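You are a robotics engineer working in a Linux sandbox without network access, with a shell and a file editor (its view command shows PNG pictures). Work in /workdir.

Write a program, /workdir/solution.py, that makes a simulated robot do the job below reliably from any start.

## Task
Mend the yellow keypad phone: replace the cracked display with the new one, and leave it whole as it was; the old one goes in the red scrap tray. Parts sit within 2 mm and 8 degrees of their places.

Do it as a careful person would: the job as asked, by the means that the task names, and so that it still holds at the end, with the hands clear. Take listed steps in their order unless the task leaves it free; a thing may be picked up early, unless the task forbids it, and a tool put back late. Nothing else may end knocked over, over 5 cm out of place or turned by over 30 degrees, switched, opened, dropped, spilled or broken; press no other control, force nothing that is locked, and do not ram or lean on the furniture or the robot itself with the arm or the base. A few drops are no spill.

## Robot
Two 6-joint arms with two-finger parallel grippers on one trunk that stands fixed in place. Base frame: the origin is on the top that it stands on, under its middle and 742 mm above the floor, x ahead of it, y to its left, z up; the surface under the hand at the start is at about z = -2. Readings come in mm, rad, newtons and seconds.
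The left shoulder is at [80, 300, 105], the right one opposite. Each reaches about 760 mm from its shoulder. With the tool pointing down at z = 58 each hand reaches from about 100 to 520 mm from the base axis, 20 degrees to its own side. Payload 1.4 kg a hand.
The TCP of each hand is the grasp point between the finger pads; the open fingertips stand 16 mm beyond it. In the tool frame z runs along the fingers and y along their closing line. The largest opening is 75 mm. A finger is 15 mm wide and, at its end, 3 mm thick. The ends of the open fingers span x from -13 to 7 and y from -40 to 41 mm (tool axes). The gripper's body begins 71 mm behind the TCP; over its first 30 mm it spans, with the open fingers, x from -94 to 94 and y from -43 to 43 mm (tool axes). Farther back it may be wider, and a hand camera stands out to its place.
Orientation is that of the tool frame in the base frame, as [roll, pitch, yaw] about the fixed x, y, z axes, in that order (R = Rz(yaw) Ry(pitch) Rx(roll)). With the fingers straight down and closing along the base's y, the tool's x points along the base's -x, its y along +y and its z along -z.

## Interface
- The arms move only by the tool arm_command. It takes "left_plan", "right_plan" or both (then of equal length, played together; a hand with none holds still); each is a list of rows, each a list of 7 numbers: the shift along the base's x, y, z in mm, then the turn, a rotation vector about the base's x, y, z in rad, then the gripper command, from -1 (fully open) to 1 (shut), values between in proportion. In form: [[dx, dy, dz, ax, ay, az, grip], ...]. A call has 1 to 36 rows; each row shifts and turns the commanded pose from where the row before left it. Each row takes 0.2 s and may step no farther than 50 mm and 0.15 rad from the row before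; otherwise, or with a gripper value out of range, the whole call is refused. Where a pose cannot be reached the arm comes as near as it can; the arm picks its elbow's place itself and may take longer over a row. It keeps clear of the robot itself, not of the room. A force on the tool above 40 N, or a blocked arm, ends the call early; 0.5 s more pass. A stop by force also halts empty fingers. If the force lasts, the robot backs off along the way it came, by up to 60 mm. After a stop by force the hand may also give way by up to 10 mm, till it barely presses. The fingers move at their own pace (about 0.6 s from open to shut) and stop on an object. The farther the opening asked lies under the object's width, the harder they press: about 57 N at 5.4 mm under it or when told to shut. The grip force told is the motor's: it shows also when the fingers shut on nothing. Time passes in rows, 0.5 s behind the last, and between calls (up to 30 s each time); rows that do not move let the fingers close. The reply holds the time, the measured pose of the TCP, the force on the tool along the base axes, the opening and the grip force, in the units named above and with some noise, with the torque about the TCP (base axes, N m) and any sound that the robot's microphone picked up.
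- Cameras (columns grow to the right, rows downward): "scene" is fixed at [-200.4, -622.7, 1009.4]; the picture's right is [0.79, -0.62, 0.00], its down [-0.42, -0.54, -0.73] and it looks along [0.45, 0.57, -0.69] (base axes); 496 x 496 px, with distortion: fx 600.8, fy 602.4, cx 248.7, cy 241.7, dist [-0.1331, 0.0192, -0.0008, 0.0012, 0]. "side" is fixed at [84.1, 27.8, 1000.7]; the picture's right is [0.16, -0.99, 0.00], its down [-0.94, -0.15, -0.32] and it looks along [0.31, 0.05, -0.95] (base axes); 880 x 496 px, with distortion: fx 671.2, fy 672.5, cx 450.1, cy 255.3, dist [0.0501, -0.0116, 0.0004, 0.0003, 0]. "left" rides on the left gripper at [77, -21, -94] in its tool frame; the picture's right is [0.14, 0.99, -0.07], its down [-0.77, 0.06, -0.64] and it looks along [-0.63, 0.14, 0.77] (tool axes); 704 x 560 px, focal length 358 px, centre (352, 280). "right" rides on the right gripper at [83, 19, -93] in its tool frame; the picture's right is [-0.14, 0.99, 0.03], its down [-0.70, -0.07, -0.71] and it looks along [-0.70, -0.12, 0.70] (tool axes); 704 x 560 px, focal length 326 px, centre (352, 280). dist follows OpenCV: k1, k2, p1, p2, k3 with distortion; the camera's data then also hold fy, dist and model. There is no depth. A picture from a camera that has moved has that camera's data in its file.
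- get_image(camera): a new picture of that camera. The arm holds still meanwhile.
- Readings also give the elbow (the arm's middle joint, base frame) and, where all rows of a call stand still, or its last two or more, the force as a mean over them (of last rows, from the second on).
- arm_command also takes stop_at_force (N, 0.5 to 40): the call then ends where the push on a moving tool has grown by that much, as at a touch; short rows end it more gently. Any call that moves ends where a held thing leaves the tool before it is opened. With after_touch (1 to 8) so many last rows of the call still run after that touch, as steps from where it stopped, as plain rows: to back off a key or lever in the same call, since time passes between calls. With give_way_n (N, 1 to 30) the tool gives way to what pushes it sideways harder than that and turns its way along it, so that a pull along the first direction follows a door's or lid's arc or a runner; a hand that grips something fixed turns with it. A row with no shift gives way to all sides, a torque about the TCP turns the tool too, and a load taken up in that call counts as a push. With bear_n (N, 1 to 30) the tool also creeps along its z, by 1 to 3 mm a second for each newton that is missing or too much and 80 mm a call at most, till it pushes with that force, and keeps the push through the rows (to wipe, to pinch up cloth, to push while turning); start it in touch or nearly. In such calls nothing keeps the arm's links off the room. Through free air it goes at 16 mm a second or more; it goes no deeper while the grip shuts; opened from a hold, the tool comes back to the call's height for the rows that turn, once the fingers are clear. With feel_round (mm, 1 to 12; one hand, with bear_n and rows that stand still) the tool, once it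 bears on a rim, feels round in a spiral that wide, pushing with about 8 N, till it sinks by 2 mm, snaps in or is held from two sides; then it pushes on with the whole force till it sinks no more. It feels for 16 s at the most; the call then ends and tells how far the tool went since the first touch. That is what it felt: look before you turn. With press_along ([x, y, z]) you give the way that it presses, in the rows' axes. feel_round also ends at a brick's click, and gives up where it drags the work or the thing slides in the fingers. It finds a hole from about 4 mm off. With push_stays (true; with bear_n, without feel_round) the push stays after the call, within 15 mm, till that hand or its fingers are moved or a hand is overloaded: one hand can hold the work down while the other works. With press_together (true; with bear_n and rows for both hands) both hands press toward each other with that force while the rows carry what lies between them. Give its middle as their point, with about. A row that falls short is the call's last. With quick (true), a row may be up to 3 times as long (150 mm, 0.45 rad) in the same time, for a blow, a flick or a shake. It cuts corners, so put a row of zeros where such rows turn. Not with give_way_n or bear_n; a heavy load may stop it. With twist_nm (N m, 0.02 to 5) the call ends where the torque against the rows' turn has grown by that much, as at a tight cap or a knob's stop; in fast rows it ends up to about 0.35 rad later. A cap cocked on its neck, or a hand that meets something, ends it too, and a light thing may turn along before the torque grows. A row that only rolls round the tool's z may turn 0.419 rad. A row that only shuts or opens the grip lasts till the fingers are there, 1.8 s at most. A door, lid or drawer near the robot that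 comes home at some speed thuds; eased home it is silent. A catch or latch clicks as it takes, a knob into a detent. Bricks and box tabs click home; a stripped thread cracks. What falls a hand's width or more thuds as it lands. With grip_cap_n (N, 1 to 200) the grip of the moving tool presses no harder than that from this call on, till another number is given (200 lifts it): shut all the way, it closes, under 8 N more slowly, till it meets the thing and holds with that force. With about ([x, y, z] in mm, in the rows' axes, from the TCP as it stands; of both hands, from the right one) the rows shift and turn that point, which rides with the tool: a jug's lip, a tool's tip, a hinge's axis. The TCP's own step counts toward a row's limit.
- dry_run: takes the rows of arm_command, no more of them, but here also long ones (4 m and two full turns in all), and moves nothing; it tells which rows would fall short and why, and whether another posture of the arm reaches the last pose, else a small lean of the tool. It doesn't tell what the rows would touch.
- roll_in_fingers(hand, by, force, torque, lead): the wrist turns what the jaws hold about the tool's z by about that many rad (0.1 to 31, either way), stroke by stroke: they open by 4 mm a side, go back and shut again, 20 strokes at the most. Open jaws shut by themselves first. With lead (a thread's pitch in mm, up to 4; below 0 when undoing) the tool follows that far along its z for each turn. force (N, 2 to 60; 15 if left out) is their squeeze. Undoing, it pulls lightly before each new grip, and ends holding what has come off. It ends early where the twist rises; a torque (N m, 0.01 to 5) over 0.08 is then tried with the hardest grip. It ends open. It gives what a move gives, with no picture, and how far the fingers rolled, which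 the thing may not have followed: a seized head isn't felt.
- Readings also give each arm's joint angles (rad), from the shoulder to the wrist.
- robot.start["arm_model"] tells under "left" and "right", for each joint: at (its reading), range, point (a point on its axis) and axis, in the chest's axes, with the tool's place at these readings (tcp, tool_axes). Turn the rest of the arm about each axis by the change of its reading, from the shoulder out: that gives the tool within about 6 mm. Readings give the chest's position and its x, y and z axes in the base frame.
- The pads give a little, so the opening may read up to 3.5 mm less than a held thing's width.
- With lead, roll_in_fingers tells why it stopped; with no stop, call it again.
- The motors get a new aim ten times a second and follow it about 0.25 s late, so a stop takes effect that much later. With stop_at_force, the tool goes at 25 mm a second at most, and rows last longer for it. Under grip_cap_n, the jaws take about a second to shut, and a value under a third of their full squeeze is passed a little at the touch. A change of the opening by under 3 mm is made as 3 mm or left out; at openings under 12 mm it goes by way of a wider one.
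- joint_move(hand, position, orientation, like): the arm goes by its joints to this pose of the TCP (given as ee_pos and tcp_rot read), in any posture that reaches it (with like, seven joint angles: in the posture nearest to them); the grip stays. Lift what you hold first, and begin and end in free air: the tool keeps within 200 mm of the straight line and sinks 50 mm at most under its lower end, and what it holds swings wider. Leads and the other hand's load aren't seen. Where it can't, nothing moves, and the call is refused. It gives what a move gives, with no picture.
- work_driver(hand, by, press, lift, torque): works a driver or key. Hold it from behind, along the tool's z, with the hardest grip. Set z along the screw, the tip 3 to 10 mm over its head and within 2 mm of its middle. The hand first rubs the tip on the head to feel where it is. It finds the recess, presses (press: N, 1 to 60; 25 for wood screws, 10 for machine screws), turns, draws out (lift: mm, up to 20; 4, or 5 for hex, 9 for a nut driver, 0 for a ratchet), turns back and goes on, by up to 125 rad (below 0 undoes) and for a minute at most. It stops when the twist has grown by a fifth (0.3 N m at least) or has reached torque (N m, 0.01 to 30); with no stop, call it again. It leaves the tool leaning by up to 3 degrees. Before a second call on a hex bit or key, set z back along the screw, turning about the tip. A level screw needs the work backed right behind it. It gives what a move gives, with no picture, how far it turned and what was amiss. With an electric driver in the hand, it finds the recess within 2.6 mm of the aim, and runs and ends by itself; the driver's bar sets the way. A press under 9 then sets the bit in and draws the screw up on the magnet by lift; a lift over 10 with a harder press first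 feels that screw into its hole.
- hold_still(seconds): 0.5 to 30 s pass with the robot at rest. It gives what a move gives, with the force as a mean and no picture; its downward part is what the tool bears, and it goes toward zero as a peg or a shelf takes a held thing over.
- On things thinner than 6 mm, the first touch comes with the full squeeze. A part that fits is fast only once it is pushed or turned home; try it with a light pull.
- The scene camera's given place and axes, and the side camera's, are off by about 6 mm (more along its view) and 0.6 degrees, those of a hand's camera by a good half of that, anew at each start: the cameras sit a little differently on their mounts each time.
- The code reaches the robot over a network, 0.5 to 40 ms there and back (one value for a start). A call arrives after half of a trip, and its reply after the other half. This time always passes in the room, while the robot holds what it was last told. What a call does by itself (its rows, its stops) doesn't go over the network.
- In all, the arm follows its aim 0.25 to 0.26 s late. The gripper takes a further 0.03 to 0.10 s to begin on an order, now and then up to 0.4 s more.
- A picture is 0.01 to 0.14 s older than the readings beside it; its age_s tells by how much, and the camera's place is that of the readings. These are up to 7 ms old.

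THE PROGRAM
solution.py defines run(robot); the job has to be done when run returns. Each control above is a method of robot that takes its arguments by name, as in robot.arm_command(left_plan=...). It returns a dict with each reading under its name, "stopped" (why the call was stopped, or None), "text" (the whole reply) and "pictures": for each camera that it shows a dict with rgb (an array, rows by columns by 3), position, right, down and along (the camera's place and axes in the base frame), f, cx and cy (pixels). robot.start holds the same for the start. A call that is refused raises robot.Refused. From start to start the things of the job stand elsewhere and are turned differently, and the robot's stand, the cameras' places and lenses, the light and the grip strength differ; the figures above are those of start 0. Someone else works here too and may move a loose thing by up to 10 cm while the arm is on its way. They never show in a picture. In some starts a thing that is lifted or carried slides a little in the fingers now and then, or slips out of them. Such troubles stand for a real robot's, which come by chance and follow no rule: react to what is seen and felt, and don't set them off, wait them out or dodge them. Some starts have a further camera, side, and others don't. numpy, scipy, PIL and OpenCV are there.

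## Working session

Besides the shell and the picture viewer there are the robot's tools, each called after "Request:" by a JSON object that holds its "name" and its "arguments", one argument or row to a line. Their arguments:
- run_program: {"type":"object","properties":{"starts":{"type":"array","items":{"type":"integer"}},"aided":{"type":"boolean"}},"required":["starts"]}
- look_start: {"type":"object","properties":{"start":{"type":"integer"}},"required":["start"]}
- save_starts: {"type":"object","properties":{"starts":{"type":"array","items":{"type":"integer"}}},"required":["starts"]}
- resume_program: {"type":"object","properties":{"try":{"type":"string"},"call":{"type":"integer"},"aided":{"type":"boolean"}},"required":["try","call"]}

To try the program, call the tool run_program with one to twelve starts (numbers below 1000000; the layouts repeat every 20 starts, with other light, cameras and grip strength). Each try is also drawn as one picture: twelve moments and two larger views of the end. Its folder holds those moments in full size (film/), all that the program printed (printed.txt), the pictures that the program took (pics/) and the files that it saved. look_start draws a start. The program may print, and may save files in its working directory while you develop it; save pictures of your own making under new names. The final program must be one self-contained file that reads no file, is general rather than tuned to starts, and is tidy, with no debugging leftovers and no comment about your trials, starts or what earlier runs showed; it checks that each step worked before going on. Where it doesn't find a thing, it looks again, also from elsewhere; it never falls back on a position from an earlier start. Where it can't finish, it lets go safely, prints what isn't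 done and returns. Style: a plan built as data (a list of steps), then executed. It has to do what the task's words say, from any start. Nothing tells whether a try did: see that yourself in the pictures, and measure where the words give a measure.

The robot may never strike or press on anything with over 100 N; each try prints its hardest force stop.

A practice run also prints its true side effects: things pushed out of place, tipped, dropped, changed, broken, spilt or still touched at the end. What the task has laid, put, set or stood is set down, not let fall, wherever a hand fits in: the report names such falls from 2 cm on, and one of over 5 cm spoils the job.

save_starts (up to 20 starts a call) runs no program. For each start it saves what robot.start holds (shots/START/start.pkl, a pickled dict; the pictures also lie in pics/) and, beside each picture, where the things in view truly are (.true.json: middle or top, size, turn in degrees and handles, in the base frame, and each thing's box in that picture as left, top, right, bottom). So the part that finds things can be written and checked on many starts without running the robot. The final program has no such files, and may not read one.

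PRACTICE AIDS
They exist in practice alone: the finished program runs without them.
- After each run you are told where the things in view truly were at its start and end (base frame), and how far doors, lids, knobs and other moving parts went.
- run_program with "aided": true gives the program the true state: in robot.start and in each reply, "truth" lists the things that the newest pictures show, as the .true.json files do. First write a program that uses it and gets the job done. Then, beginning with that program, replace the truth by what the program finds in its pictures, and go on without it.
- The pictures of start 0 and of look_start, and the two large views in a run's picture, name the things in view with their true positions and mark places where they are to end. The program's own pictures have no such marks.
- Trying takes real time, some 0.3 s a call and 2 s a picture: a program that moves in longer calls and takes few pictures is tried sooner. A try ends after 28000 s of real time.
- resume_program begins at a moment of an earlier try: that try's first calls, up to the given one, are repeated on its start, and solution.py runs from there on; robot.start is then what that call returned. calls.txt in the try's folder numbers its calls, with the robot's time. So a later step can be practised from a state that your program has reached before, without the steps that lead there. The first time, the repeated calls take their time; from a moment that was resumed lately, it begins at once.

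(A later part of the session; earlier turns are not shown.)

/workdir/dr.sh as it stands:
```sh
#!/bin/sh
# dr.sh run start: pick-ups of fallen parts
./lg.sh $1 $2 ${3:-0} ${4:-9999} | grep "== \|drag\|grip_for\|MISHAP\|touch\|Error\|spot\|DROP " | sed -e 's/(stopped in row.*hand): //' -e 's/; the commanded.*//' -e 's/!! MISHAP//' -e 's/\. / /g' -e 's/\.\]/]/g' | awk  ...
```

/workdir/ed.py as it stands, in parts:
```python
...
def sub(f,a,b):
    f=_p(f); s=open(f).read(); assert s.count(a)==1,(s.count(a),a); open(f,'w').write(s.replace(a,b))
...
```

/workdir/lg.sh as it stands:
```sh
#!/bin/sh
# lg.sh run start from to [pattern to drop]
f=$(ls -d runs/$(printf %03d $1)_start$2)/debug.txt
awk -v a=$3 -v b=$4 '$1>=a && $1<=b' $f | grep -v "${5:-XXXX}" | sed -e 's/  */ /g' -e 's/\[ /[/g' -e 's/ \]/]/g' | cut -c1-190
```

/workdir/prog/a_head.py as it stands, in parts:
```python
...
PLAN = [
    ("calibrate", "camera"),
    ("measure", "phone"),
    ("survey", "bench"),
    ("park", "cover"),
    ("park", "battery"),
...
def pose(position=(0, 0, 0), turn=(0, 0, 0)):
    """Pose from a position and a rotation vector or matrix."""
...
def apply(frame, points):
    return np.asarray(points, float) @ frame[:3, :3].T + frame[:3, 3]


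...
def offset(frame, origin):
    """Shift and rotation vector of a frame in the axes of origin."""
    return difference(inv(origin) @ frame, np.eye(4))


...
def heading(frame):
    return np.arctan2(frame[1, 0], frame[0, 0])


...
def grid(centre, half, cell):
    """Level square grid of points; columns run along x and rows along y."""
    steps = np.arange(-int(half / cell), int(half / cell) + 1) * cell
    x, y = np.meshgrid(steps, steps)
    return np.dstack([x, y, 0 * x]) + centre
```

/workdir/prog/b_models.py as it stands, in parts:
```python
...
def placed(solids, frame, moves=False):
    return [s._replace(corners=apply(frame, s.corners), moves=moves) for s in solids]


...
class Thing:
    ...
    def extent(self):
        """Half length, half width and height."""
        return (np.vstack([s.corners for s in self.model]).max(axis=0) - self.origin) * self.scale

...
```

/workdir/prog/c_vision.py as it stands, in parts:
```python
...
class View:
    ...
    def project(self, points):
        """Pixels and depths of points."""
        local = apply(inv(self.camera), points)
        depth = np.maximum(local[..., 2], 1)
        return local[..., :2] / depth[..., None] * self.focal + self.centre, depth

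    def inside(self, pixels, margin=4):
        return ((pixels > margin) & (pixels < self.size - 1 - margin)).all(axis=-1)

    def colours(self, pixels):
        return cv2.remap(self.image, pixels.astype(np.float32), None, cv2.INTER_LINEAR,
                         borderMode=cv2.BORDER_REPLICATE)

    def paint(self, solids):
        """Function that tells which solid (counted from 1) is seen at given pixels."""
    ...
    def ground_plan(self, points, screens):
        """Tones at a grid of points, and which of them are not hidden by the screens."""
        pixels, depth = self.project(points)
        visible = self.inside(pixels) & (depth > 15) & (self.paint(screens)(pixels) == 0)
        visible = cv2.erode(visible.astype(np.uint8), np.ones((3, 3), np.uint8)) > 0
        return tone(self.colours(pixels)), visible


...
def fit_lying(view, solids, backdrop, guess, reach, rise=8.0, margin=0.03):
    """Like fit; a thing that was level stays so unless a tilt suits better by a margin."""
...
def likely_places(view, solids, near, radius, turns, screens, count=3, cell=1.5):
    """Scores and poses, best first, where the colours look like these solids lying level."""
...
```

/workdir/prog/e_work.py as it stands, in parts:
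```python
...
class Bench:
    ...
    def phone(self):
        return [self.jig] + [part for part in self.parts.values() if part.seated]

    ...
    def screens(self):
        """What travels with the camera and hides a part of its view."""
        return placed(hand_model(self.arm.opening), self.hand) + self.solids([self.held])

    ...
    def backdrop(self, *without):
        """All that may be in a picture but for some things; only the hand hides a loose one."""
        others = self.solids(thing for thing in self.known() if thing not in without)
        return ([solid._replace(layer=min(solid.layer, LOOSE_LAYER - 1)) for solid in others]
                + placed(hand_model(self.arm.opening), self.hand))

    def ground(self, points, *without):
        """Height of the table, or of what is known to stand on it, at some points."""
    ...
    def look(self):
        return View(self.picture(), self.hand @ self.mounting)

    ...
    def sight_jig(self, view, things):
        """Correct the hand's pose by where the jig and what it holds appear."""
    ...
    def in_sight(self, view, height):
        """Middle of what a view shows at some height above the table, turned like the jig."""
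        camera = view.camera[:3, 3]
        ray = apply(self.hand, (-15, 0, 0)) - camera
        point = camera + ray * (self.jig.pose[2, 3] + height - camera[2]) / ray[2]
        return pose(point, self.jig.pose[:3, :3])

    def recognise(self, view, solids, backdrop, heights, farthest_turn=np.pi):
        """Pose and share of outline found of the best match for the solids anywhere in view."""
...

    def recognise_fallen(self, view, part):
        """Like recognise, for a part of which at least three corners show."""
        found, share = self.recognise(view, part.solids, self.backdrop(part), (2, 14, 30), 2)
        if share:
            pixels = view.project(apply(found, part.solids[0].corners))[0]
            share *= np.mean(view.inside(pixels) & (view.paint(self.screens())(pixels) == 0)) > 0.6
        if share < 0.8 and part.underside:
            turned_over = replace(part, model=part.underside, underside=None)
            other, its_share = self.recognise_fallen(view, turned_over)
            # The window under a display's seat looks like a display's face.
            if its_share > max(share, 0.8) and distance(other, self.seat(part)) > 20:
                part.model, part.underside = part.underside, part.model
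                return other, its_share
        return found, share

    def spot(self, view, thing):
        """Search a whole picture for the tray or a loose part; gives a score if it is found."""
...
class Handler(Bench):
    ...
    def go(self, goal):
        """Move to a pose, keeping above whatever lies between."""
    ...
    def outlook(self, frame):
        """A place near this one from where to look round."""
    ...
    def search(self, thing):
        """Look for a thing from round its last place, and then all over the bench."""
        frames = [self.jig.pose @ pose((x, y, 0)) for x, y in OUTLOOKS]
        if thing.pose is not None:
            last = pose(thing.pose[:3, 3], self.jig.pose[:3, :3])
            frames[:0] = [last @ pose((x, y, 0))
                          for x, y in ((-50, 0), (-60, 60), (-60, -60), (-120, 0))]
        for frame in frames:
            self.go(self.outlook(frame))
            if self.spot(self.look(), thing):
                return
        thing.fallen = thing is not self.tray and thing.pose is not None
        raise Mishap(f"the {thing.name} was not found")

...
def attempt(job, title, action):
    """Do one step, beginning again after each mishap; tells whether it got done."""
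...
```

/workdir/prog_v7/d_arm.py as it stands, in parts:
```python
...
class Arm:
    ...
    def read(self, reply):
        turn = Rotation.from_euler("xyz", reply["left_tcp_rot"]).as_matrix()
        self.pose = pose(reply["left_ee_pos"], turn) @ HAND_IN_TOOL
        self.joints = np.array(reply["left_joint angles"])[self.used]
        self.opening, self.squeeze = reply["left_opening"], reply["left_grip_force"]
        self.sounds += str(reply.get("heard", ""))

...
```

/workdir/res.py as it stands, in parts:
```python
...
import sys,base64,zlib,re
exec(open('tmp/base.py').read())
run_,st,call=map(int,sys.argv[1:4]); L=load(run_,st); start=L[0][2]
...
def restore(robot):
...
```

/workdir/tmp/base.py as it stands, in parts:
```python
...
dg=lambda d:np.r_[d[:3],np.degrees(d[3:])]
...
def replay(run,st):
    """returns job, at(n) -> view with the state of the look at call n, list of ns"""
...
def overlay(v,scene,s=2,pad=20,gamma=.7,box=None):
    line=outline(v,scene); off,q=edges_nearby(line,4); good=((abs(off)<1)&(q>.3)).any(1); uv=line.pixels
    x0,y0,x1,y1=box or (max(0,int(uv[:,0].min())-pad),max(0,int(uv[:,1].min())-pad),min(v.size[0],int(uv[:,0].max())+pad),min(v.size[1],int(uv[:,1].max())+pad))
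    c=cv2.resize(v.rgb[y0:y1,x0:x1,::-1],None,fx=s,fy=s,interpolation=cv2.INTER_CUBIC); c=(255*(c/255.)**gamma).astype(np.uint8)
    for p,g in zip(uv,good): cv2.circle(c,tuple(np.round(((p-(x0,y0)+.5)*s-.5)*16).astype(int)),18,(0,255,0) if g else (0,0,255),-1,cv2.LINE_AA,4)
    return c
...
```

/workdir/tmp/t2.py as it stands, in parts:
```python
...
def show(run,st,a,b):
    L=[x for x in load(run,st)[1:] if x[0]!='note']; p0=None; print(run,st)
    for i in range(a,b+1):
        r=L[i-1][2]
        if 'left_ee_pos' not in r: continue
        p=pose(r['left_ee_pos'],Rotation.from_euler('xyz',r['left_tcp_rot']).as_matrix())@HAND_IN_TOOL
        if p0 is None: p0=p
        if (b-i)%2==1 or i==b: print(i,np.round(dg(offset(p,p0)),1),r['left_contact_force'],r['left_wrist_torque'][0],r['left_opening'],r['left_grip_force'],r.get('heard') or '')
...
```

View /workdir/tmp/m.png

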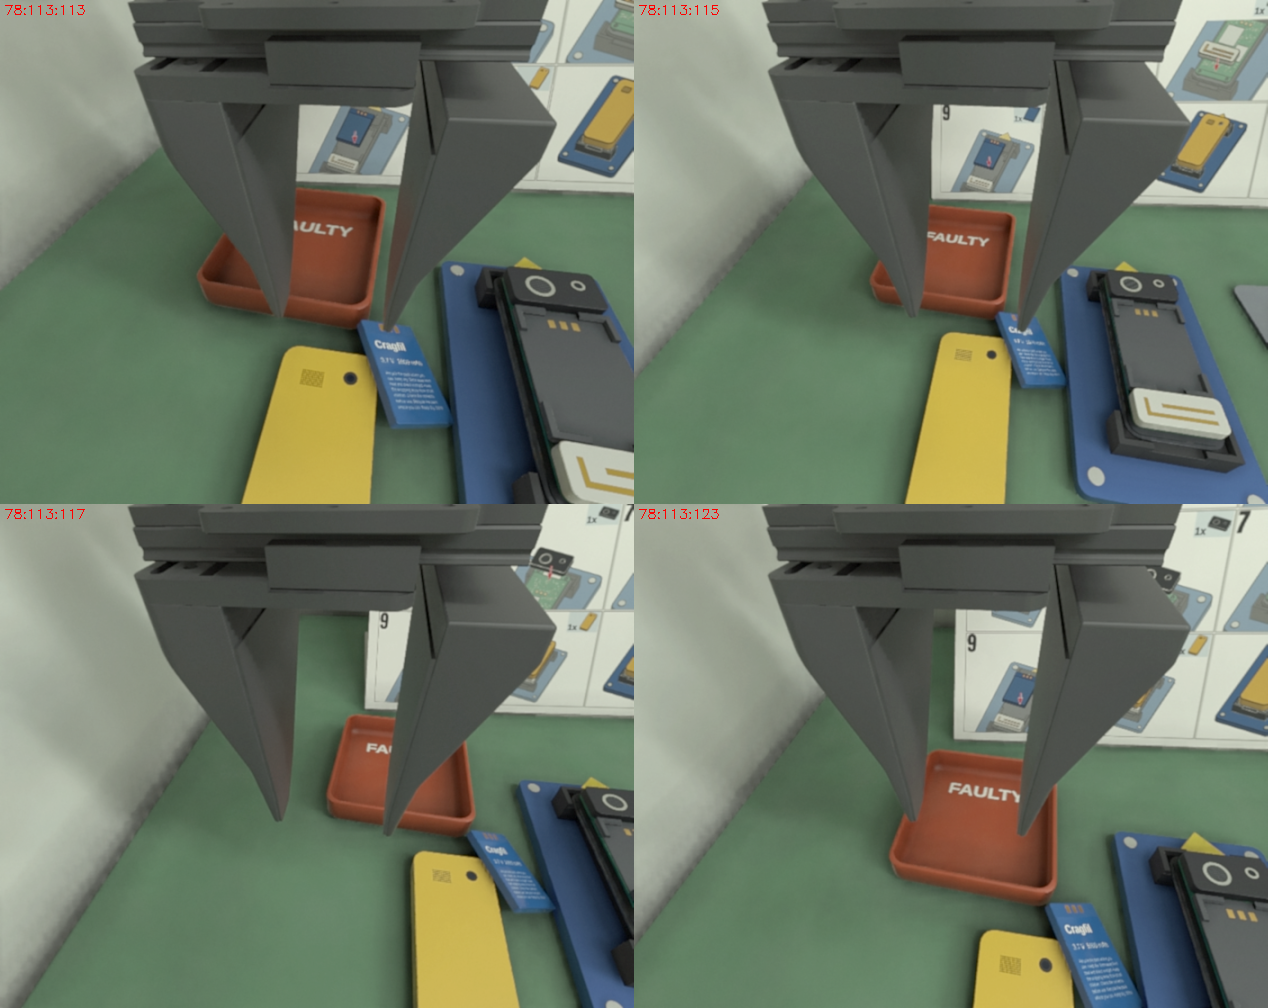

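```bash
cd /workdir && cat > tmp/t.py <<'EOF'
exec(open('tmp/base.py').read())
j,at,ns=replay(78,113)
p=j.parts['battery']; ims=[]
for n in (113,115,117,119,121):
    v=at(n)
    try: j.sight_jig(v,j.phone()); ok=1
    except Mishap: ok=0
    if n!=113: v=at(n)
    print(n,ok,'cover',dg(offset(j.parts['cover'].pose,j.jig.pose)))
    turns=np.arange(-2,2,np.radians(10)); bd=j.backdrop(p)
    for h in (2,14,30):
        near=j.in_sight(v,h)
        for s,g in likely_places(v,p.solids,near,170,turns,bd if h<10 else j.screens()):
            f,sh=fit_lying(v,p.solids,bd,g,40)
            print('  ',h,round(s,2),dg(offset(g,j.jig.pose))[[0,1,5]],'->',round(sh,2),dg(offset(f,j.jig.pose)))
    g=j.jig.pose@pose((-2,66,5),(0,0,np.radians(22)))@pose(turn=(0.3,0,0))
    f,sh=fit_lying(v,p.solids,bd,g,40); print('  true guess',sh,dg(offset(f,j.jig.pose)))
    ims.append(cv2.resize(overlay(v,bd+placed(p.solids,f,True),3),(400,400)))
cv2.imwrite('tmp/m.png',np.hstack(ims[:4]))
EOF
timeout 550 python - < tmp/t.py
```

```text
113 1 cover [-50.21  99.82  -1.62   0.     0.     0.17]
   2 0.31 [-1.48 51.36 -4.59] -> 0.26 [-13.    59.39  -5.44   0.     0.     1.05]
   2 0.29 [ -0.73 122.11  -4.59] -> 0.21 [ -1.06 138.18   3.09   0.     0.    -0.52]
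   2 0.25 [127.3   58.61  85.41] -> 0.28 [118.52  82.74 -11.33  19.37  31.13  90.76]
   14 0.42 [-54.46 137.4  -94.59] -> 0.15 [-50.14 144.12  15.31   0.     0.   -89.78]
   14 0.32 [-15.47  56.81 105.41] -> 0.23 [-13.98  48.13  13.09  22.97  19.16 102.43]
   14 0.31 [ -6.25 137.3    5.41] -> 0.22 [ -7.56 136.    12.58   0.     0.    -0.16]
   30 0.43 [-58.1  133.69 -94.59] -> 0.17 [-51.44 140.23  31.75   0.     0.   -89.82]
   30 0.31 [-15.86 134.16   5.41] -> 0.23 [-19.01 132.04  29.3    0.     0.    -0.08]
   30 0.3 [-33.75  57.52  85.41] -> 0.29 [-22.25  53.21  36.63   0.     0.    90.32]
  true guess 0.72 [-2.66 66.22  6.33 27.8   5.14 21.63]
115 1 cover [-50.21  99.82  -1.62   0.     0.     0.17]
   2 0.3 [ -6.13  57.91 -24.59] -> 0.21 [-12.11  67.47  -3.31 -27.42   9.82 -21.38]
   2 0.28 [134.16  59.53 105.41] -> 0.25 [134.69  61.48   2.3  -19.15 -23.21 101.73]
   2 0.26 [  0.88 131.07  -4.59] -> 0.24 [  0.1  138.78   1.89   0.     0.    -1.14]
   14 0.41 [-82.2  138.59 -94.59] -> 0.15 [-86.6  145.18  13.93   0.     0.   -89.82]
   14 0.35 [ -5.48 137.26  -4.59] -> 0.24 [ -7.93 136.9   12.98   0.     0.    -0.79]
   14 0.34 [-92.48  62.72  55.41] -> 0.1 [-87.14  59.46  17.92 -23.85 -12.39  57.03]
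   30 0.41 [-84.16 136.17 -94.59] -> 0.13 [-83.65 142.26  30.49   0.     0.   -89.55]
   30 0.35 [-18.03 134.35  -4.59] -> 0.24 [-20.41 133.87  30.37   0.     0.    -0.33]
   30 0.33 [-95.65  63.43  55.41] -> 0.11 [-90.14  60.32  29.34  23.52  13.16  58.45]
  true guess 0.6617647058823529 [-1.97 67.17  6.57 27.06  5.82 21.73]
117 1 cover [-50.21  99.82  -1.62   0.     0.     0.17]
   2 0.28 [ 0.62 55.71 -4.59] -> 0.21 [ 2.9  70.79 -0.87  0.    0.    0.65]
   2 0.25 [43.55 32.01 -4.59] -> 0.39 [47.55 38.29  1.58 30.39  0.08  0.33]
   2 0.23 [  0.94 121.98  -4.59] -> 0.21 [ -3.55 139.59   1.2    0.     0.    -4.68]
   14 0.37 [-82.54 141.47 -64.59] -> 0.01 [-80.04 144.65  14.68   0.     0.   -65.79]
   14 0.32 [ 63.33 201.33 -94.59] -> 0.18 [ 74.01 176.5   18.28 -13.11  10.56 -95.11]
   14 0.31 [-70.57  61.97  75.41] -> 0.14 [-71.97  64.71  14.82  25.61  19.51  73.84]
   30 0.37 [-73.41 145.38 -94.59] -> 0.16 [-77.92 154.24  28.66   0.     0.   -89.85]
   30 0.34 [-71.89  66.87  85.41] -> 0.22 [-71.27  63.49  30.47  22.25  15.82  77.74]
   30 0.32 [ 49.21 198.42 -94.59] -> 0.22 [ 66.3  181.22  38.9  -17.47  15.82 -89.96]
  true guess 0.6086956521739131 [-2.13 70.85  7.6  27.59  5.56 21.79]
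119 1 cover [-50.21  99.82  -1.62   0.     0.     0.17]
   2 0.34 [ -3.69  57.19 -24.59] -> 0.18 [ -9.95  73.39   1.43   0.     0.   -13.99]
   2 0.33 [ -0.81 118.7   -4.59] -> 0.26 [ -5.2  137.45   5.63   0.     0.    -0.45]
   2 0.32 [-102.03   53.06   85.41] -> 0.08 [-86.61  51.89   4.44   0.     0.    89.85]
   14 0.49 [-118.47  126.61  -44.59] -> 0.05 [-117.32  125.96   13.73    0.      0.    -44.3 ]
   14 0.46 [-110.41   53.5    65.41] -> 0.1 [-109.57   50.88   15.71  -19.95  -14.06   60.63]
   14 0.36 [ 29.48 -27.71   5.41] -> 0.43 [ 32.8  -26.58  16.11  23.64  -4.62   3.44]
   30 0.49 [-120.95  118.33  -44.59] -> 0.06 [-118.86  119.96   29.73    0.      0.    -47.53]
   30 0.46 [-112.46   49.71   65.41] -> 0.09 [-114.05   47.49   32.74    0.      0.     65.52]
   30 0.36 [ 13.22 -22.6    5.41] -> 0.46 [ 16.12 -20.45  32.13  23.31  -4.52   3.35]
  true guess 0.676056338028169 [-3.74 64.22  6.62 27.21  5.6  21.63]
121 1 cover [-50.21  99.82  -1.62   0.     0.     0.17]
   2 0.31 [ -0.52 117.46  -4.59] -> 0.24 [ -2.75 137.41   5.24   0.     0.    -1.22]
   2 0.3 [129.57  59.79  85.41] -> 0.22 [115.45  81.54  -9.09  18.05  30.03  85.8 ]
   2 0.29 [ 4.19 25.09 85.41] -> 0.31 [ 8.9  42.44  7.5  13.78 24.1  83.91]
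   14 0.42 [-86.96 137.37 -94.59] -> 0.15 [-91.04 143.69  14.2    0.     0.   -89.84]
   14 0.36 [-95.89  59.86  55.41] -> 0.07 [-83.02  58.17  15.11   0.     0.    56.94]
   14 0.34 [-44.72 137.84 -94.59] -> 0.15 [-43.21 143.75  15.22   0.     0.   -89.8 ]
   30 0.42 [-89.24 131.98 -94.59] -> 0.15 [-94.19 139.47  30.21   0.     0.   -89.75]
   30 0.36 [-99.1   60.6   55.41] -> 0.09 [-89.1   58.08  29.26  29.56   9.43  58.  ]
   30 0.33 [-40.89 133.38 -94.59] -> 0.19 [-21.56 131.42  36.29  -0.    -0.   -92.57]
  true guess 0.7088607594936709 [-2.46 65.68  6.32 27.82  5.16 21.78]
```

View /workdir/tmp/m.png

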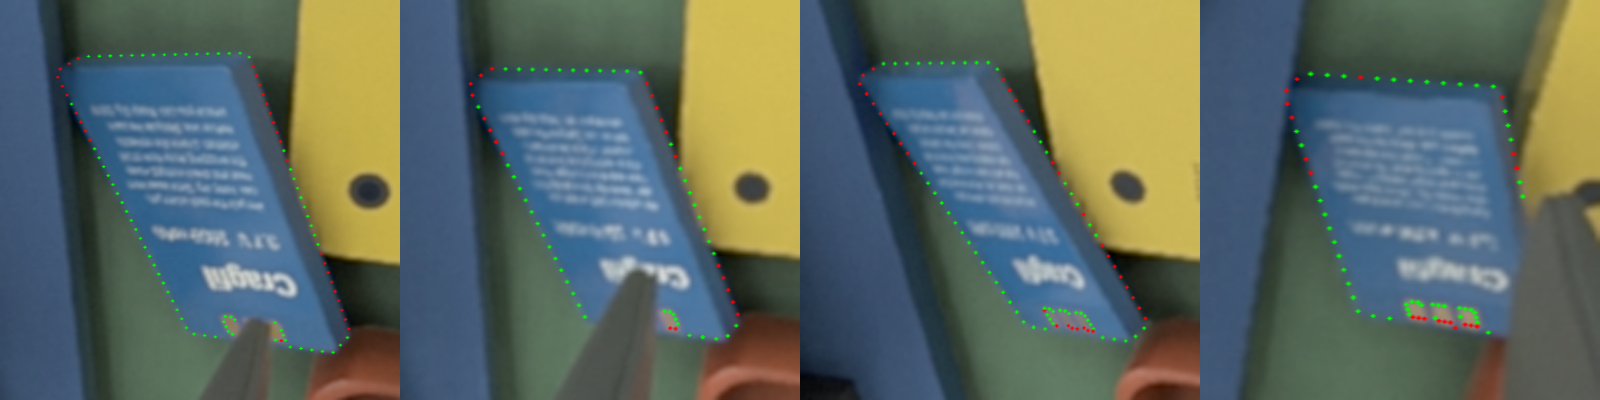

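```bash
cd /workdir && cat > tmp/t.py <<'EOF'
exec(open('tmp/base.py').read())
j,at,ns=replay(78,113)
p=j.parts['battery']; ims=[]
for n in (113,115,117,119,121):
    v=at(n)
    with suppress(Mishap): j.sight_jig(v,j.phone())
    print(n,'last',dg(offset(p.pose,j.jig.pose)))
    turns=np.arange(-2,2,np.radians(10)); bd=j.backdrop(p)
    near=j.in_sight(v,2)
    pts=grid(apply(j.jig.pose,(0,66,2)),70,1.5); im,vis=v.ground_plan(pts,bd); c=v.colours(v.project(pts)[0])*vis[...,None]
    ims.append(cv2.resize(c[...,::-1].astype(np.uint8),None,fx=3,fy=3))
    for roll in (0,.45,-.45):
        t=time.time()
        T=pose((0,0,abs(roll)*p.extent[1]),(roll,0,0))
        for s,g in likely_places(v,placed(p.solids,T),near,170,turns,bd)[:2]:
            f,sh=fit_lying(v,p.solids,bd,g@T,40)
            print('  ',roll,round(s,2),dg(offset(g,j.jig.pose))[[0,1,5]],'->',round(sh,2),dg(offset(f,j.jig.pose)),round(time.time()-t,1))
cv2.imwrite('tmp/m.png',np.hstack(ims))
EOF
timeout 550 python - < tmp/t.py
```

```text
113 last [ -5.77 101.71  42.59   0.62  -0.31   0.4 ]
   0 0.31 [-1.48 51.36 -4.59] -> 0.26 [-13.    59.39  -5.44   0.     0.     1.05] 1.7
   0 0.29 [ -0.73 122.11  -4.59] -> 0.21 [ -1.06 138.18   3.09   0.     0.    -0.52] 1.8
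   0.45 0.32 [ -9.72  59.68 -24.59] -> 0.14 [-14.78  63.93   8.4   55.47  -4.42 -20.71] 1.7
   0.45 0.29 [ -3.57 123.89  -4.59] -> 0.22 [ -5.9  136.48  10.29   0.     0.    -0.48] 1.8
   -0.45 0.32 [ -4.32  53.14 -14.59] -> 0.18 [ -2.21  63.05   6.74 -50.62  -2.8   -8.04] 1.7
   -0.45 0.29 [ -3.3   95.23 -14.59] -> 0.17 [ -7.33  79.07  13.83 -21.8    7.35 -18.98] 1.8
115 last [ -5.77 101.71  42.59   0.62  -0.31   0.4 ]
   0 0.31 [-0.92 52.08 -4.59] -> 0.28 [-12.01  59.71  -6.32   0.     0.     1.23] 1.6
   0 0.28 [120.25  58.56  85.41] -> 0.24 [124.08  58.78   4.92 -21.21 -19.11  87.99] 1.7
   0.45 0.3 [ -9.3   58.92 -24.59] -> 0.18 [-15.57  64.82   8.81  52.91  -7.27 -23.71] 1.7
   0.45 0.27 [ -2.87 126.11  25.41] -> 0.12 [ -4.16 133.02  11.31  50.69  11.56  26.6 ] 1.8
   -0.45 0.3 [-5.97 46.54 -4.59] -> 0.36 [-12.55  59.9   -2.97  -1.2   10.92   0.45] 1.7
   -0.45 0.29 [115.63  57.49  75.41] -> 0.23 [116.87  58.32  10.39 -46.78 -32.45  74.87] 1.8
117 last [ -5.77 101.71  42.59   0.62  -0.31   0.4 ]
   0 0.31 [ 1.05 51.81 -4.59] -> 0.29 [-12.23  57.5   -7.47  27.7    1.26   0.66] 1.7
   0 0.3 [  0.02 119.72  -4.59] -> 0.14 [  0.78 134.6    0.91   0.     0.    -8.01] 1.8
   0.45 0.31 [-6.41 52.53 -4.59] -> 0.25 [-16.9   60.65  -0.45  28.42   0.87   1.81] 1.8
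   0.45 0.28 [ -4.17 123.14  -4.59] -> 0.14 [ -3.46 135.89   7.63   2.59   2.16  -7.8 ] 1.9
   -0.45 0.3 [-1.16 44.49  5.41] -> 0.24 [-14.73  57.6   -1.9   13.6    0.44   2.87] 1.7
   -0.45 0.29 [100.46  51.33  85.41] -> 0.11 [101.6   57.09   8.85  -0.08   0.76  86.28] 1.8
119 last [ -5.77 101.71  42.59   0.62  -0.31   0.4 ]
   0 0.31 [ -1.28 121.22  -4.59] -> 0.2 [ -1.34 139.97   3.34   0.     0.    -3.43] 1.8
   0 0.31 [ -4.31  58.22 -24.59] -> 0.2 [-14.42  67.38  -0.58 -21.83   1.16 -23.13] 1.9
   0.45 0.32 [ -7.44  57.02 -14.59] -> 0.29 [-5.98 73.23  9.55 16.91 -1.55 -0.77] 1.8
   0.45 0.29 [ -2.57 107.78  35.41] -> 0.15 [ -6.54 123.2   13.91  26.47  12.98  34.4 ] 1.9
   -0.45 0.3 [ -3.24  53.6  -14.59] -> 0.42 [-0.06 75.62  3.54 -2.97  4.59 -7.01] 1.7
   -0.45 0.29 [ -4.27 121.51 -14.59] -> 0.22 [-14.   126.94   5.09 -53.17  -3.38  -7.54] 1.8
121 last [ -5.77 101.71  42.59   0.62  -0.31   0.4 ]
   0 0.33 [126.76  59.26  85.41] -> 0.17 [128.79  59.54   3.07 -21.84 -18.96  88.  ] 1.7
   0 0.29 [84.52 58.79 75.41] -> 0.25 [87.14 85.13  9.39 27.62 24.79 73.6 ] 1.8
   0.45 0.29 [75.56 59.65 75.41] -> 0.22 [78.79 84.26 17.55 26.8  26.38 74.44] 1.7
   0.45 0.29 [119.15  58.49  85.41] -> 0.16 [102.13  88.32  -1.12  29.82  39.34  82.08] 1.8
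   -0.45 0.32 [126.76  59.26  85.41] -> 0.19 [124.63  59.18   6.23 -22.37 -18.33  87.06] 1.7
   -0.45 0.32 [80.04 59.22 65.41] -> 0.15 [ 93.07  58.21  25.12 -50.32 -28.61  65.27] 1.8
```

View /workdir/tmp/m.png

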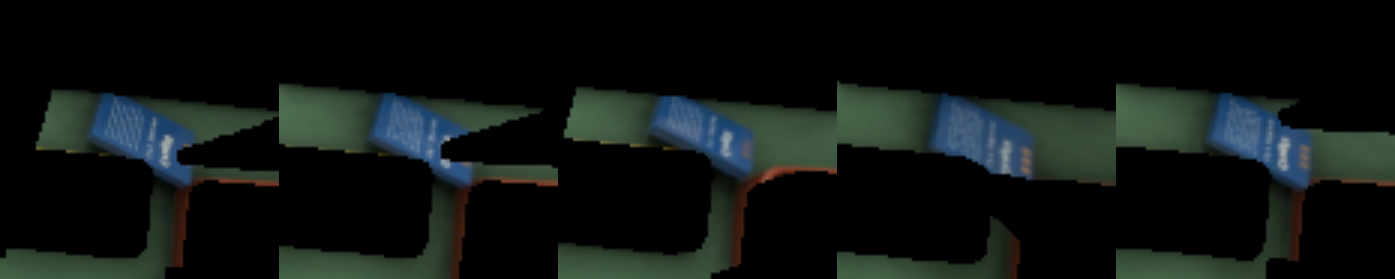

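```bash
cd /workdir && cat > tmp/rm.py <<'EOF'
def rummage(j,v,p,half=30,step=30,da=.15,reach=40):
    pts=grid(p.pose[:3,3],half,step).reshape(-1,3); pts[:,2]=j.ground(pts,p); bd=j.backdrop(p); so=p.solids
    res=[fit_lying(v,so,bd,pose(q,(0,0,heading(p.pose)+a)),reach) for q in pts for a in np.arange(-.9,.91,da)]
    res.sort(key=lambda r:-r[1]); out=[]
    for f,s in res:
        for o in out:
            if norm(offset(f,o[0])[:2])<8 and abs(offset(f,o[0])[5])<.12: o[2]+=1; break
        else: out.append([f,s,1])
    return out
EOF
cat > tmp/t.py <<'EOF'
exec(open('tmp/base.py').read()); exec(open('tmp/rm.py').read())
j,at,ns=replay(78,113)
p=j.parts['battery']; ims=[]
for n in (113,115,117,119,121):
    v=at(n); t=time.time()
    for f,s,c in rummage(j,v,p)[:4]: print(n,round(s,2),c,dg(offset(f,j.jig.pose)),round(time.time()-t))
EOF
timeout 550 python - < tmp/t.py
```

```text
113 0.71 4 [-0.23 71.09  5.51 28.53  5.18 21.58] 16
113 0.65 3 [ 14.27  70.76 -11.65  18.26  12.42  16.09] 16
113 0.46 3 [-35.17  63.76   0.19 -19.12  -0.3   -0.06] 16
113 0.39 1 [16.05 72.68 -9.03 20.51 -0.82 24.77] 16
115 0.66 6 [-1.71 67.14  6.18 27.07  5.62 21.78] 15
115 0.53 2 [ 3.29 65.11 -4.68 22.89  6.87 19.92] 15
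115 0.46 1 [  6.3   62.9  -16.88   5.76  16.06  11.64] 15
115 0.4 1 [33.51 67.29  1.6   0.    0.   -2.32] 15
117 0.61 5 [-1.99 70.71  7.37 27.82  5.38 22.09] 13
117 0.54 2 [ 4.54 67.45 -1.14 25.43  7.04 19.25] 13
117 0.48 1 [ 49.13 126.    10.1  -27.03   5.09  -1.59] 13
117 0.35 2 [  7.47  57.6  -16.79  19.92  12.41  14.09] 13
119 0.71 8 [-2.51 64.56  4.83 26.29  4.84 21.5 ] 14
119 0.58 6 [ 3.92 66.54 -4.25 26.61  0.61 20.59] 14
119 0.5 2 [ 2.76 69.11 -2.73 18.87  0.38 12.72] 14
119 0.49 2 [-10.1   61.09   1.59  24.33   1.96  23.  ] 14
121 0.69 8 [-1.78 65.66  5.24 27.33  4.64 21.89] 12
121 0.54 3 [ 6.36 65.91 -5.12 21.71  7.02 19.72] 12
121 0.47 1 [  8.18  62.53 -19.61   9.15  12.19  16.92] 12
121 0.4 1 [ 6.14 70.7  -7.69 16.57 -3.89  7.59] 12
```

```bash
cd /workdir && grep -l "was not found" runs/0[67]*_start*/debug.txt | while read f; do echo $f $(grep -m1 "was not found" $f | cut -c1-70) $(grep -c "was not found" $f); done; for f in runs/07[1468]_start*/debug.txt runs/077_start*/debug.txt; do awk -v f=$f '/left the tool/&&/MISHAP/{d=1} d&&/ spot /&&!/tray/{print f,$0; d=0} /grip_for/{d=0}' $f; done | cut -c6-130 | sed 's/.debug.txt//; s/  */ /g'
```

```text
runs/067_start45/debug.txt 392 796 !! MISHAP the board was not found 6
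runs/067_start60/debug.txt 430 898 !! MISHAP the board was not found 6
runs/070_start41/debug.txt 132 273 !! MISHAP the battery was not found 9
runs/070_start58/debug.txt 419 904 !! MISHAP the cracked display was not found 9
runs/070_start74/debug.txt 718 1718 !! MISHAP the cradle was not found 1
runs/071_start77/debug.txt 297 588 !! MISHAP the cracked display was not found 7
runs/074_start87/debug.txt 310 568 !! MISHAP the board was not found 3
runs/078_start113/debug.txt 135 257 !! MISHAP the battery was not found 9
071_start77 274 513 spot cracked display 0.0 0.71 
074_start87 288 525 spot board 0.0 0.99 
076_start101 110 194 spot battery 0.81 0.94 [-98.42 -12.9 6.43 2.5 -10.5 -11.15]
076_start103 637 1412 spot cover 1.0 1.0 [-28.22 175.82 -1.69 0. 0. 3.68]
078_start107 300 542 spot cracked display 0.94 0.94 [65.35 77.03 -1.28 0. 0. 7.49]
078_start113 113 181 spot battery 0.0 0.74 
```

```bash
cd /workdir && cat > tmp/t.py <<'EOF'
exec(open('tmp/base.py').read()); exec(open('tmp/rm.py').read())
import sys,re
for r,st in eval(sys.argv[1]):
    ls=open(f'runs/{r:03d}_start{st}/debug.txt').read().split('\n')
    i=[k for k,l in enumerate(ls) if 'was not found' in l][0]; name=re.search('the (.*) was not found',ls[i]).group(1)
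    k=max(k for k in range(i) if 'search '+name in ls[k]); n0=int(ls[k].split()[0])
    j,at,ns=replay(r,st); p=j.parts[name]
    for n in [n for n in ns if n>=n0][:3]:
        v=at(n); t=time.time()
        for f,s,c in rummage(j,v,p)[:2]: print(r,st,name,n,round(s,2),c,np.round(dg(offset(f,j.jig.pose))),round(time.time()-t))
EOF
(timeout 550 python - "[(67,45),(67,60),(70,41)]" < tmp/t.py > tmp/o1.txt 2>&1 &) ; timeout 550 python - "[(70,58),(70,74),(71,77),(74,87)]" < tmp/t.py; sleep 20; cat tmp/o1.txt
```

```text
70 58 cracked display 397 0.38 1 [-21. -34.   6.  20.  -7. -28.] 18
70 58 cracked display 397 0.36 1 [-24. -17.  30.  20.  -7. -29.] 18
70 58 cracked display 399 0.46 12 [-29.  -6.  31.   1.  -2. -90.] 14
70 58 cracked display 399 0.44 9 [-17.  -6.  16.  14.  -5. -85.] 14
70 58 cracked display 401 0.39 9 [-12.  -7.   7.  -4.   1. -91.] 13
70 58 cracked display 401 0.39 3 [ -8. -10.   5.  32.   1. -76.] 13
70 74 cradle 696 0.74 12 [-18.  88.   7.  24.   6.  26.] 17
70 74 cradle 696 0.49 10 [-23.  91.  12.  10.   6.  12.] 17
70 74 cradle 698 0.69 18 [-16.  90.   6.  23.   5.  27.] 14
70 74 cradle 698 0.65 10 [-23.  88.  12.  28.   0.  29.] 14
70 74 cradle 700 0.62 10 [-19.  89.  10.  25.   8.  24.] 18
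70 74 cradle 700 0.61 6 [-24.  88.  12.  27.   0.  32.] 18
71 77 cracked display 274 0.32 4 [ 85.  61. -12.  26.   3.  11.] 18
71 77 cracked display 274 0.28 2 [80. 62.  8. 26.  0. 11.] 18
71 77 cracked display 277 0.42 4 [ 82.  58.   5. -23.  -1.  -4.] 18
71 77 cracked display 277 0.34 3 [130.  68.   2.   0.   0.   8.] 18
71 77 cracked display 279 0.37 6 [ 81.  54.  -0. -23.   9.  -6.] 15
71 77 cracked display 279 0.32 1 [125. 133.  26. -28.  -0.  26.] 15
74 87 board 288 0.89 4 [ 1. -2. 37.  0.  0. -0.] 20
74 87 board 288 0.39 2 [-12.  -2.  38.  -2.  -1.  -1.] 20
74 87 board 290 0.9 21 [-0. -1. 37.  0.  0. -0.] 15
74 87 board 290 0.36 2 [ 2. -1. 34. 16. -1. 11.] 15
74 87 board 292 0.98 19 [-0. -2. 36.  0.  0. -1.] 15
74 87 board 292 0.51 2 [  6.  -6.  29. -17.  -6. -10.] 15
67 45 board 370 0.26 6 [-39. -75.  11.   0.   0. -39.] 18
67 45 board 370 0.24 2 [-33. -80.  10.   0.   0. -40.] 18
67 45 board 372 0.3 3 [-12. -29.  10.  -6.  -8.  -2.] 15
67 45 board 372 0.3 6 [  11. -113.    5.    3.    4.  -34.] 15
67 45 board 374 0.35 2 [ 16. -64.   4.   0.   0.  -0.] 14
67 45 board 374 0.29 9 [-40. -78.  16.  -7.  -3. -41.] 14
67 60 board 407 0.24 1 [214.  69.  12. -30. -35.  74.] 16
67 60 board 407 0.23 2 [223.   3.   7.  20.  11.  78.] 16
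67 60 board 410 0.49 1 [192.  16.  -9.  31.  39.  74.] 14
67 60 board 410 0.44 1 [191.  78.  -9.  32.  36.  78.] 14
67 60 board 412 0.47 1 [197.  55. -14.  30.  40.  73.] 17
67 60 board 412 0.42 1 [173.   0.  13.  30.  38.  72.] 17
70 41 battery 110 0.9 13 [-89. -11.   7.   3. -10.  22.] 15
70 41 battery 110 0.6 3 [-59.  19.  23.   0.   0.  -0.] 15
70 41 battery 112 0.89 19 [-87. -11.   8.  -1. -13.  22.] 16
70 41 battery 112 0.49 7 [-29.  -0.  45.  -7.  -7.  -7.] 16
70 41 battery 114 0.8 2 [-25.   3.  49.   0.   0.  -0.] 14
70 41 battery 114 0.77 21 [-85. -12.   5.   4. -12.  23.] 14
```

```bash
cd /workdir && cat > tmp/t.py <<'EOF'
from ed import *
f='prog/e_work.py'
sub(f,'''    def recognise_fallen(self, view, part):
        """Like recognise, for a part of which at least three corners show."""
        found, share = self.recognise(view, part.solids, self.backdrop(part), (2, 14, 30), 2)
        if share:
            pixels = view.project(apply(found, part.solids[0].corners))[0]
            share *= np.mean(view.inside(pixels) & (view.paint(self.screens())(pixels) == 0)) > 0.6
''','''    def shows(self, view, part, frame):
        """Whether three corners of a part with this pose are in view."""
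        pixels = view.project(apply(frame, part.solids[0].corners))[0]
        return np.mean(view.inside(pixels) & (view.paint(self.screens())(pixels) == 0)) > 0.6

    def rummage(self, view, part):
        """Try a fallen part in all poses round its last one; tells whether one of them fits."""
        points = grid(part.pose[:3, 3], 30, 30).reshape(-1, 3)
        points[:, 2] = self.ground(points, part)
        solids, backdrop = part.solids, self.backdrop(part)
        results = [fit_lying(view, solids, backdrop, pose(point, (0, 0, turn)), 40)
                   for point in points for turn in heading(part.pose) + np.linspace(-0.9, 0.9, 13)]
        for found, share in sorted(results, key=lambda result: -result[1]):
            if share > 0.6 and self.shows(view, part, found):
                part.pose = found
                return True
        return False

    def recognise_fallen(self, view, part):
        found, share = self.recognise(view, part.solids, self.backdrop(part), (2, 14, 30), 2)
        share = share and share * self.shows(view, part, found)
''')
sub(f,'''        for frame in frames:
            self.go(self.outlook(frame))
            if self.spot(self.look(), thing):
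                return
''','''        for count, frame in enumerate(frames):
            self.go(self.outlook(frame))
            view = self.look()
            if self.spot(view, thing) or thing.fallen and count < 3 and self.rummage(view, thing):
                return
''')
EOF
python - < tmp/t.py; python res.py 78 113 113
```

```text
('park', 'battery') None 113
```

```bash
cd /workdir && ls exp; cat exp/common.py | head -30; ls -t exp | head -3 | while read f; do echo "--- $f"; cat exp/$f | head -30; done
```

```text
common.py
e1.py
e10.py
e11.py
e12.py
e13.py
e14.py
e15.py
e16.py
e2.py
e3.py
e4.py
e5.py
e6.py
e7.py
e8.py
e9.py

def wrench(j, rest, w, strokes=2, swing=1.0):
    a = j.arm; q = a.inverse(rest); dq = a.forward(q)[1].T @ np.asarray(w, float) / STIFFNESS
    sw = np.outer(swing * (-1.) ** np.arange(strokes), SWAY * a.friction(rest))
    a.sounds = ''; a.goal = rest; a.play([*np.repeat(q + dq + sw, 2, axis=0), q + dq])
    r = j.robot.log[-1][2]
    return np.r_[r['left_contact_force'], r['left_wrist_torque']]
def truth(j):
    T = {}
    for cam in ('left',):
        T.update({t['name']: t for t in j.robot.get_image(camera=cam).get('truth', []) if 'centre' in t})
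    return {k.split()[-2 if 'module' in k else -1]: round(T[k]['centre'][2], 1) for k in T if k in ('keypad phone front', 'yellow phone cover', 'antenna module', 'speaker module', 'long circuit board', 'battery cradle', 'blue phone battery')}

_D = dict(armed=False, rng=np.random.default_rng(1))
def arm_drop(j, share=None):
    _D.update(armed=True, share=share)
    if 'on' in _D: return
    _D['on'] = 1; a = j.arm; travel, send = a.travel, a.send
    _D['rng'] = np.random.default_rng(int(abs(j.jig.pose[0, 3]) * 1000))
    def travel2(goal, **k):
        if not (_D['armed'] and j.held and not j.held.load and distance(goal, a.goal) > 55): return travel(goal, **k)
        _D['armed'] = False; before = a.commanded @ inv(HAND_IN_TOOL)
        def send2(rows, **o):
            share = _D['share'] or _D['rng'].uniform(0.1, 0.95); n = max(1, int(round(share * (len(rows) - 3))))
            g = float(1 - 2 * (a.opening + 8) / FULL_OPENING)
            rows = rows[:n] + [rows[n][:6] + [g]]; c = before
            for r in rows: c = shifted(c, np.array(r[:6]))
            a.send = send; send(rows + [[0, 0, 0, 0, 0, 0, g]] + [[0, 0, 0, 0, 0, 0, 1]] * 4); a.commanded = c @ HAND_IN_TOOL; a.goal = a.pose
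            _say('DROP', j.held.name, np.round(offset(j.where(j.held), j.jig.pose)[:3]))
            raise Mishap('DROP')
--- e16.py
def run(robot):
    j, step = restore(robot)
    c = j.parts['cradle']; c.skew = offset(c.pose, j.seat(c))[5]
    for verb, name in PLAN[step:]:
        if not attempt(j, verb + ' ' + name, lambda: getattr(j, verb)(j.parts.get(name))): return
    print('done')
--- e15.py
def run(robot):
    j = Job(robot); out = []
    for verb, name in PLAN:
        if name in ('board', 'cradle', 'cracked display', 'new display') or (name in j.parts and np.random.default_rng(int(j.arm.pose[0, 3] * 1000)).random() < 0.35): arm_drop(j)
        for n in range(ATTEMPTS):
            try:
                if n: j.recover()
                getattr(j, verb)(j.parts.get(name)); break
            except Mishap: pass
        else:
            print(out, 'FAIL', verb, name); return
        out.append(n)
    print(out[3:])
--- e13.py
V = {}
def scoop(self, part):
    rest = at_height(self.arm.goal, self.arm.pose[2, 3]) @ pose(turn=(-V['r'] * np.arcsin(part.pose[2, 1]), 0, 0))
    self.arm.ease(rest, pull=-4, strokes=4)
    self.arm.tug(rest, -12)
    self.pinch(part, V['s'])
    if self.arm.opening > 2 * part.extent[1] + 0.3:
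        self.arm.ease(rest, swing=(1.3, 1.0), pull=-3, strokes=6); V['stall'] = 1
    if self.feels(part):
        if V['sw']: self.arm.ease(rest, pull=-V['F'], strokes=4)
        else: self.arm.tug(rest, -V['F'])
Handler.scoop = scoop
Handler.make_room = lambda *a: None
def run(robot):
    j, step = restore(robot); p = j.parts['board']; home = p.pose
    for v in VARS:
        V.clear(); V.update(zip(('r', 's', 'F', 'sw'), v)); p.misses = 0; res = 'missed'; z = None; at = _deg(offset(p.pose, j.jig.pose))[[1, 3]].round()
        try:
            j.grasp(p); res = 'lost'; z = _deg(offset(inv(j.hold), np.eye(4)))[[2, 3]]
            j.lift(p); res = 'lost later'
            j.see(p); j.align(lambda: raised(home @ inv(j.hold), 6), p, CLOSE); j.lower(home @ inv(j.hold)); res = 'OK'; j.release(); p.fallen = True; j.see(p)
        except Mishap: j.recover()
        _say('  X', V, at, z, res)
VARS = [(0, 7.5, 22, 0), (0, 7.5, 20, 1), (0.5, 7.5, 22, 0), (0.5, 7.5, 20, 1), (1, 7.5, 22, 0), (0, 4.5, 20, 1), (0.5, 4.5, 20, 1), (1, 4.5, 20, 1), (0, 7.5, 22, 0)]
```

```bash
cd /workdir && cat > exp/e17.py <<'EOF'
def run(robot):
    j, step = restore(robot)
    verb, name = PLAN[step]
    print(attempt(j, verb + ' ' + name, lambda: getattr(j, verb)(j.parts.get(name))))
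EOF
python res.py 78 113 113 e17
```

```text
('park', 'battery') None 113
```

Request:
{"name": "resume_program", "arguments": {
  "try": "078_start113",
  "call": 113
}}

```text
start 113: the program ran to its end; ended at 251 s after 30 calls; force stops 0; side effects: none; picture: runs/079_start113/film.png
truly, at the start (base frame, mm): new display middle [342.0, 76.0, 10.0], turned -81.0 degrees; yellow phone cover middle [310.0, 199.0, 30.0], turned -85.0 degrees; red scrap tray top [371.0, 334.0, 2.0], turned -87.0 degrees; small main board middle [411.0, -241.0, 11.0], turned -85.0 degrees; red scrap tray middle [371.0, 334.0, 9.0], turned -87.0 degrees; rear camera middle [473.0, -255.0, 12.0], turned -85.0 degrees; phone earpiece middle [469.0, -207.0, 11.0], turned -85.0 degrees; small phone frame middle [289.0, -254.0, 11.0], turned -85.0 degrees; blue parts mat middle [350.0, -194.0, 4.0], turned -85.0 degrees; large shield middle [404.0, -169.0, 11.0], turned -85.0 degrees; sim reader middle [338.0, -172.0, 11.0], turned -85.0 degrees; front camera middle [465.0, -159.0, 12.0], turned -85.0 degrees; vibration motor middle [282.0, -177.0, 11.0], turned -85.0 degrees; leaflet middle [575.0, 193.0, 124.0], turned -81.0 degrees; small shield middle [400.0, -117.0, 11.0], turned -85.0 degrees; memory card reader middle [333.0, -125.0, 11.0], turned -85.0 degrees
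truly, at the end (base frame, mm): new display middle [342.0, 76.0, 10.0], turned -81.0 degrees; long circuit board middle [310.0, 199.0, 27.0], turned -85.0 degrees; blue phone battery middle [272.0, 351.0, 1.0], turned -85.0 degrees; keypad phone front middle [310.0, 199.0, 25.0], turned -85.0 degrees; speaker module middle [347.0, 202.0, 31.0], turned -85.0 degrees; antenna module middle [270.0, 195.0, 31.0], turned -85.0 degrees; battery cradle middle [307.0, 198.0, 30.0], turned -85.0 degrees; yellow phone cover middle [250.0, 293.0, 5.0], turned -85.0 degrees; red scrap tray top [371.0, 335.0, 2.0], turned -87.0 degrees; red scrap tray middle [371.0, 335.0, 9.0], turned -87.0 degrees; small main board middle [411.0, -241.0, 11.0], turned -85.0 degrees; rear camera middle [473.0, -255.0, 12.0], turned -85.0 degrees; phone earpiece middle [469.0, -207.0, 11.0], turned -85.0 degrees; small phone frame middle [289.0, -254.0, 11.0], turned -85.0 degrees; blue parts mat middle [350.0, -194.0, 4.0], turned -85.0 degrees; large shield middle [404.0, -169.0, 11.0], turned -85.0 degrees
True
```

```bash
cd /workdir && ./lg.sh 79 113 0 99 "ease\|settle\|travel" | cut -c1-130; ./dr.sh 78 118 | grep -B1 -A3 "does not snap";  ./lg.sh 78 118 0 9999 "settle\|travel" | grep -B26 -A22 "does not snap" | cut -c1-150
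```

```text
 1 0 == park battery
 1 0 grasp battery
 2 182 grip 37.7 37.2
 2 182 approach battery
 4 183 LOST battery [0.74, 0.74, 0.09, 0.04, 0.07, 0.05, 0.23, 0.38, 0.28, 0.15, 0.09, 0.04, 0.07, 0.05]
 4 183 spot battery 0.7 0.74 [-2.82 66.25 6.65 28.04 5.42 21.55]
 6 193 drag from [-3. 67. 6. 28. 5. 21.] 12.0 by [-7. -3.] P 12.0
 6 193 grip_for [10. -0. -1.6] False
 10 206 see [0.94, 0.42, 0.81, 0.8, 0.81] hand-part [14.68 0.5 17.99 0.08 -0.91 0.1]
 12 210 see [0.96, 0.41, 0.77, 0.76, 0.46, 0.23, 0.77, 0.78, 0.81] hand-part [10.61 -0.39 13.19 0.39 -0.44 -0.07]
 15 221 see [0.98, 0.19, 0.81, 0.8, 0.44] hand-part [9.98 -0.05 3.45 -0.53 0.44 0.5]
 16 222 grip 24.9 31.1
 17 222 see [0.98, 0.24, 0.76, 0.71, 0.76, 0.29, 0.76, 0.77, 0.77] hand-part [10.14 0.02 3.15 0.41 -0.02 0.53]
 17 222 lift battery
 19 226 see [0.87] hold [10.1 -0.01 3.26 0.26 -0.02 0.52]
 19 226 place table [-20. 160.]
 22 231 set_down
 27 247 lowered [-0.93 -0.73 2.76 -0.23 0.06 -0.01]
 28 248 grip 43.7 44.0
 30 251 see [0.96] hand-part [9.08 0.25 10.69 -0.51 3.16 -0.01]
316 mount board :
342 snap_on cradle : touch [-3 0 35]; the cradle does not snap in;
400 snap_on cradle :
434 snap_on speaker :
464 snap_on antenna :
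342 640 misfit board free [0.22 0.24 0.02 0. 0. 0.05]
342 640 == snap_on cradle
342 640 hover cradle
342 640 grasp cradle
343 641 grip 53.3 53.6
343 641 approach cradle
350 654 see [0.94] hand-part [23.57 1.15 10.99 -0.04 0.06 -0.08]
355 670 see [0.9, 0.9] hand-part [22.69 0.17 0.37 0.08 -0.06 0.11]
356 671 grip 34.5 40.7
357 671 see [0.94] hand-part [22.73 0.04 0.39 0.08 -0. -0.03]
357 671 lift cradle
359 674 see [0.77, 0.77] hold [22.54 0.02 0.7 -0.14 0.18 -0.07]
362 680 see [0.95, 0.92] hold [22.89 0.08 0.22 -0.12 -0.09 -0.06] seat [-4.1 -2.53 11.73 0.45 0.33 -0.63]
366 692 see [0.94, 0.91] hold [23.01 0.12 0.06 -0.11 -0.21 -0.07] seat [-0.36 0.42 6.26 0.05 0.2 0.19]
368 699 lowered [-0.56 -0.12 1.17 -0.01 -0.03 0.13]
369 699 see [0.95, 0.92] hold [22.87 0.12 0.2 -0.14 -0.21 -0.06] seat [-0.5 -0.37 1.13 -0.03 -0.07 -0.02]
369 699 misfit cradle held [-0.5 -0.37 1.13 -0.03 -0.07 -0.02]
369 699 press
377 715 release
378 716 grip 53.3 53.6
379 719 touch [-3. 0. 35.]
380 720 grip 26 25.9
384 728 see [0.95] hand [-3.31 0.3 46.66 -0.1 -0.11 0.32] bias [1.41 0.44 -1.61 0.36 0.64 1.34]
387 740 lowered [0.65 -0.38 -2.53 -0.04 0.13 0.04]
387 740 press
397 760 grip 53.3 53.6
397 760 !! MISHAP the cradle does not snap in 
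397 760 recover
399 763 grip 61.6 61.9
400 766 == snap_on cradle
400 766 hover cradle
400 766 grasp cradle
401 766 grip 53.3 53.6
401 766 approach cradle
407 775 see [0.95, 0.9, 0.9] hand-part [22.9 1.04 9.94 0.13 0.24 0.34] seat [-1.24 2.89 -0.16 0. 0. 0.74]
409 780 see [0.96, 0.91, 0.92] hand-part [22.39 -0.28 0.92 0.06 -0.04 -0.18] seat [-1.23 2.87 -0.15 0. 0. 0.69]
410 781 grip 34.5 40.3
411 781 see [0.96, 0.91, 0.91] hand-part [22.55 0.11 0.96 0.08 -0.14 0.3] seat [-1.4 2.67 -0.12 0. 0. 0.2]
411 781 lift cradle
415 788 unsnap cradle 4 [-1.0, 0.0, -0.3] [-0.01, 0.02, -0.01] 
417 791 parted [0.95, 0.91, 0.98]
418 791 see [0.96, 0.89] hold [22.73 0.12 0.68 0.14 -0.37 0.28] seat [-1.55 2.58 11.28 -0.31 0.25 0.35]
420 792 see [0.93, 0.87] hold [23.22 0.27 0.1 -0.02 -1.27 -0.1] seat [-1.82 -2.02 13.1 0.22 0.96 0.11]
423 800 see [0.93, 0.87] hold [22.88 0.17 0.5 -0.03 -0.74 0.07] seat [0.6 0.56 5.74 0.08 -0.33 -0.02]
425 808 lowered [-0.85 -0.68 1.5 -0.08 0.36 -0.24]
426 808 see [0.95, 0.94] hold [22.59 0.11 0.86 -0.02 -0.24 0.29] seat [-0.26 -0.21 1.29 -0.1 -0.17 -0.47]
426 808 misfit cradle held [-0.26 -0.21 1.29 -0.1 -0.17 -0.47]
426 808 press
430 815 HEARD snap None [-2.8, 0.0, 16.9]
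```

```bash
cd /workdir && cat exp.sh; ./exp.sh e15; python -c "import ast;ast.parse(open('solution.py').read())"
```

```text
#!/bin/sh
cd /workdir; cat prog/[a-e]_*.py exp/common.py exp/$1.py prog/z_debug.py > solution.py; python -c "import ast;ast.parse(open('solution.py').read())"
```

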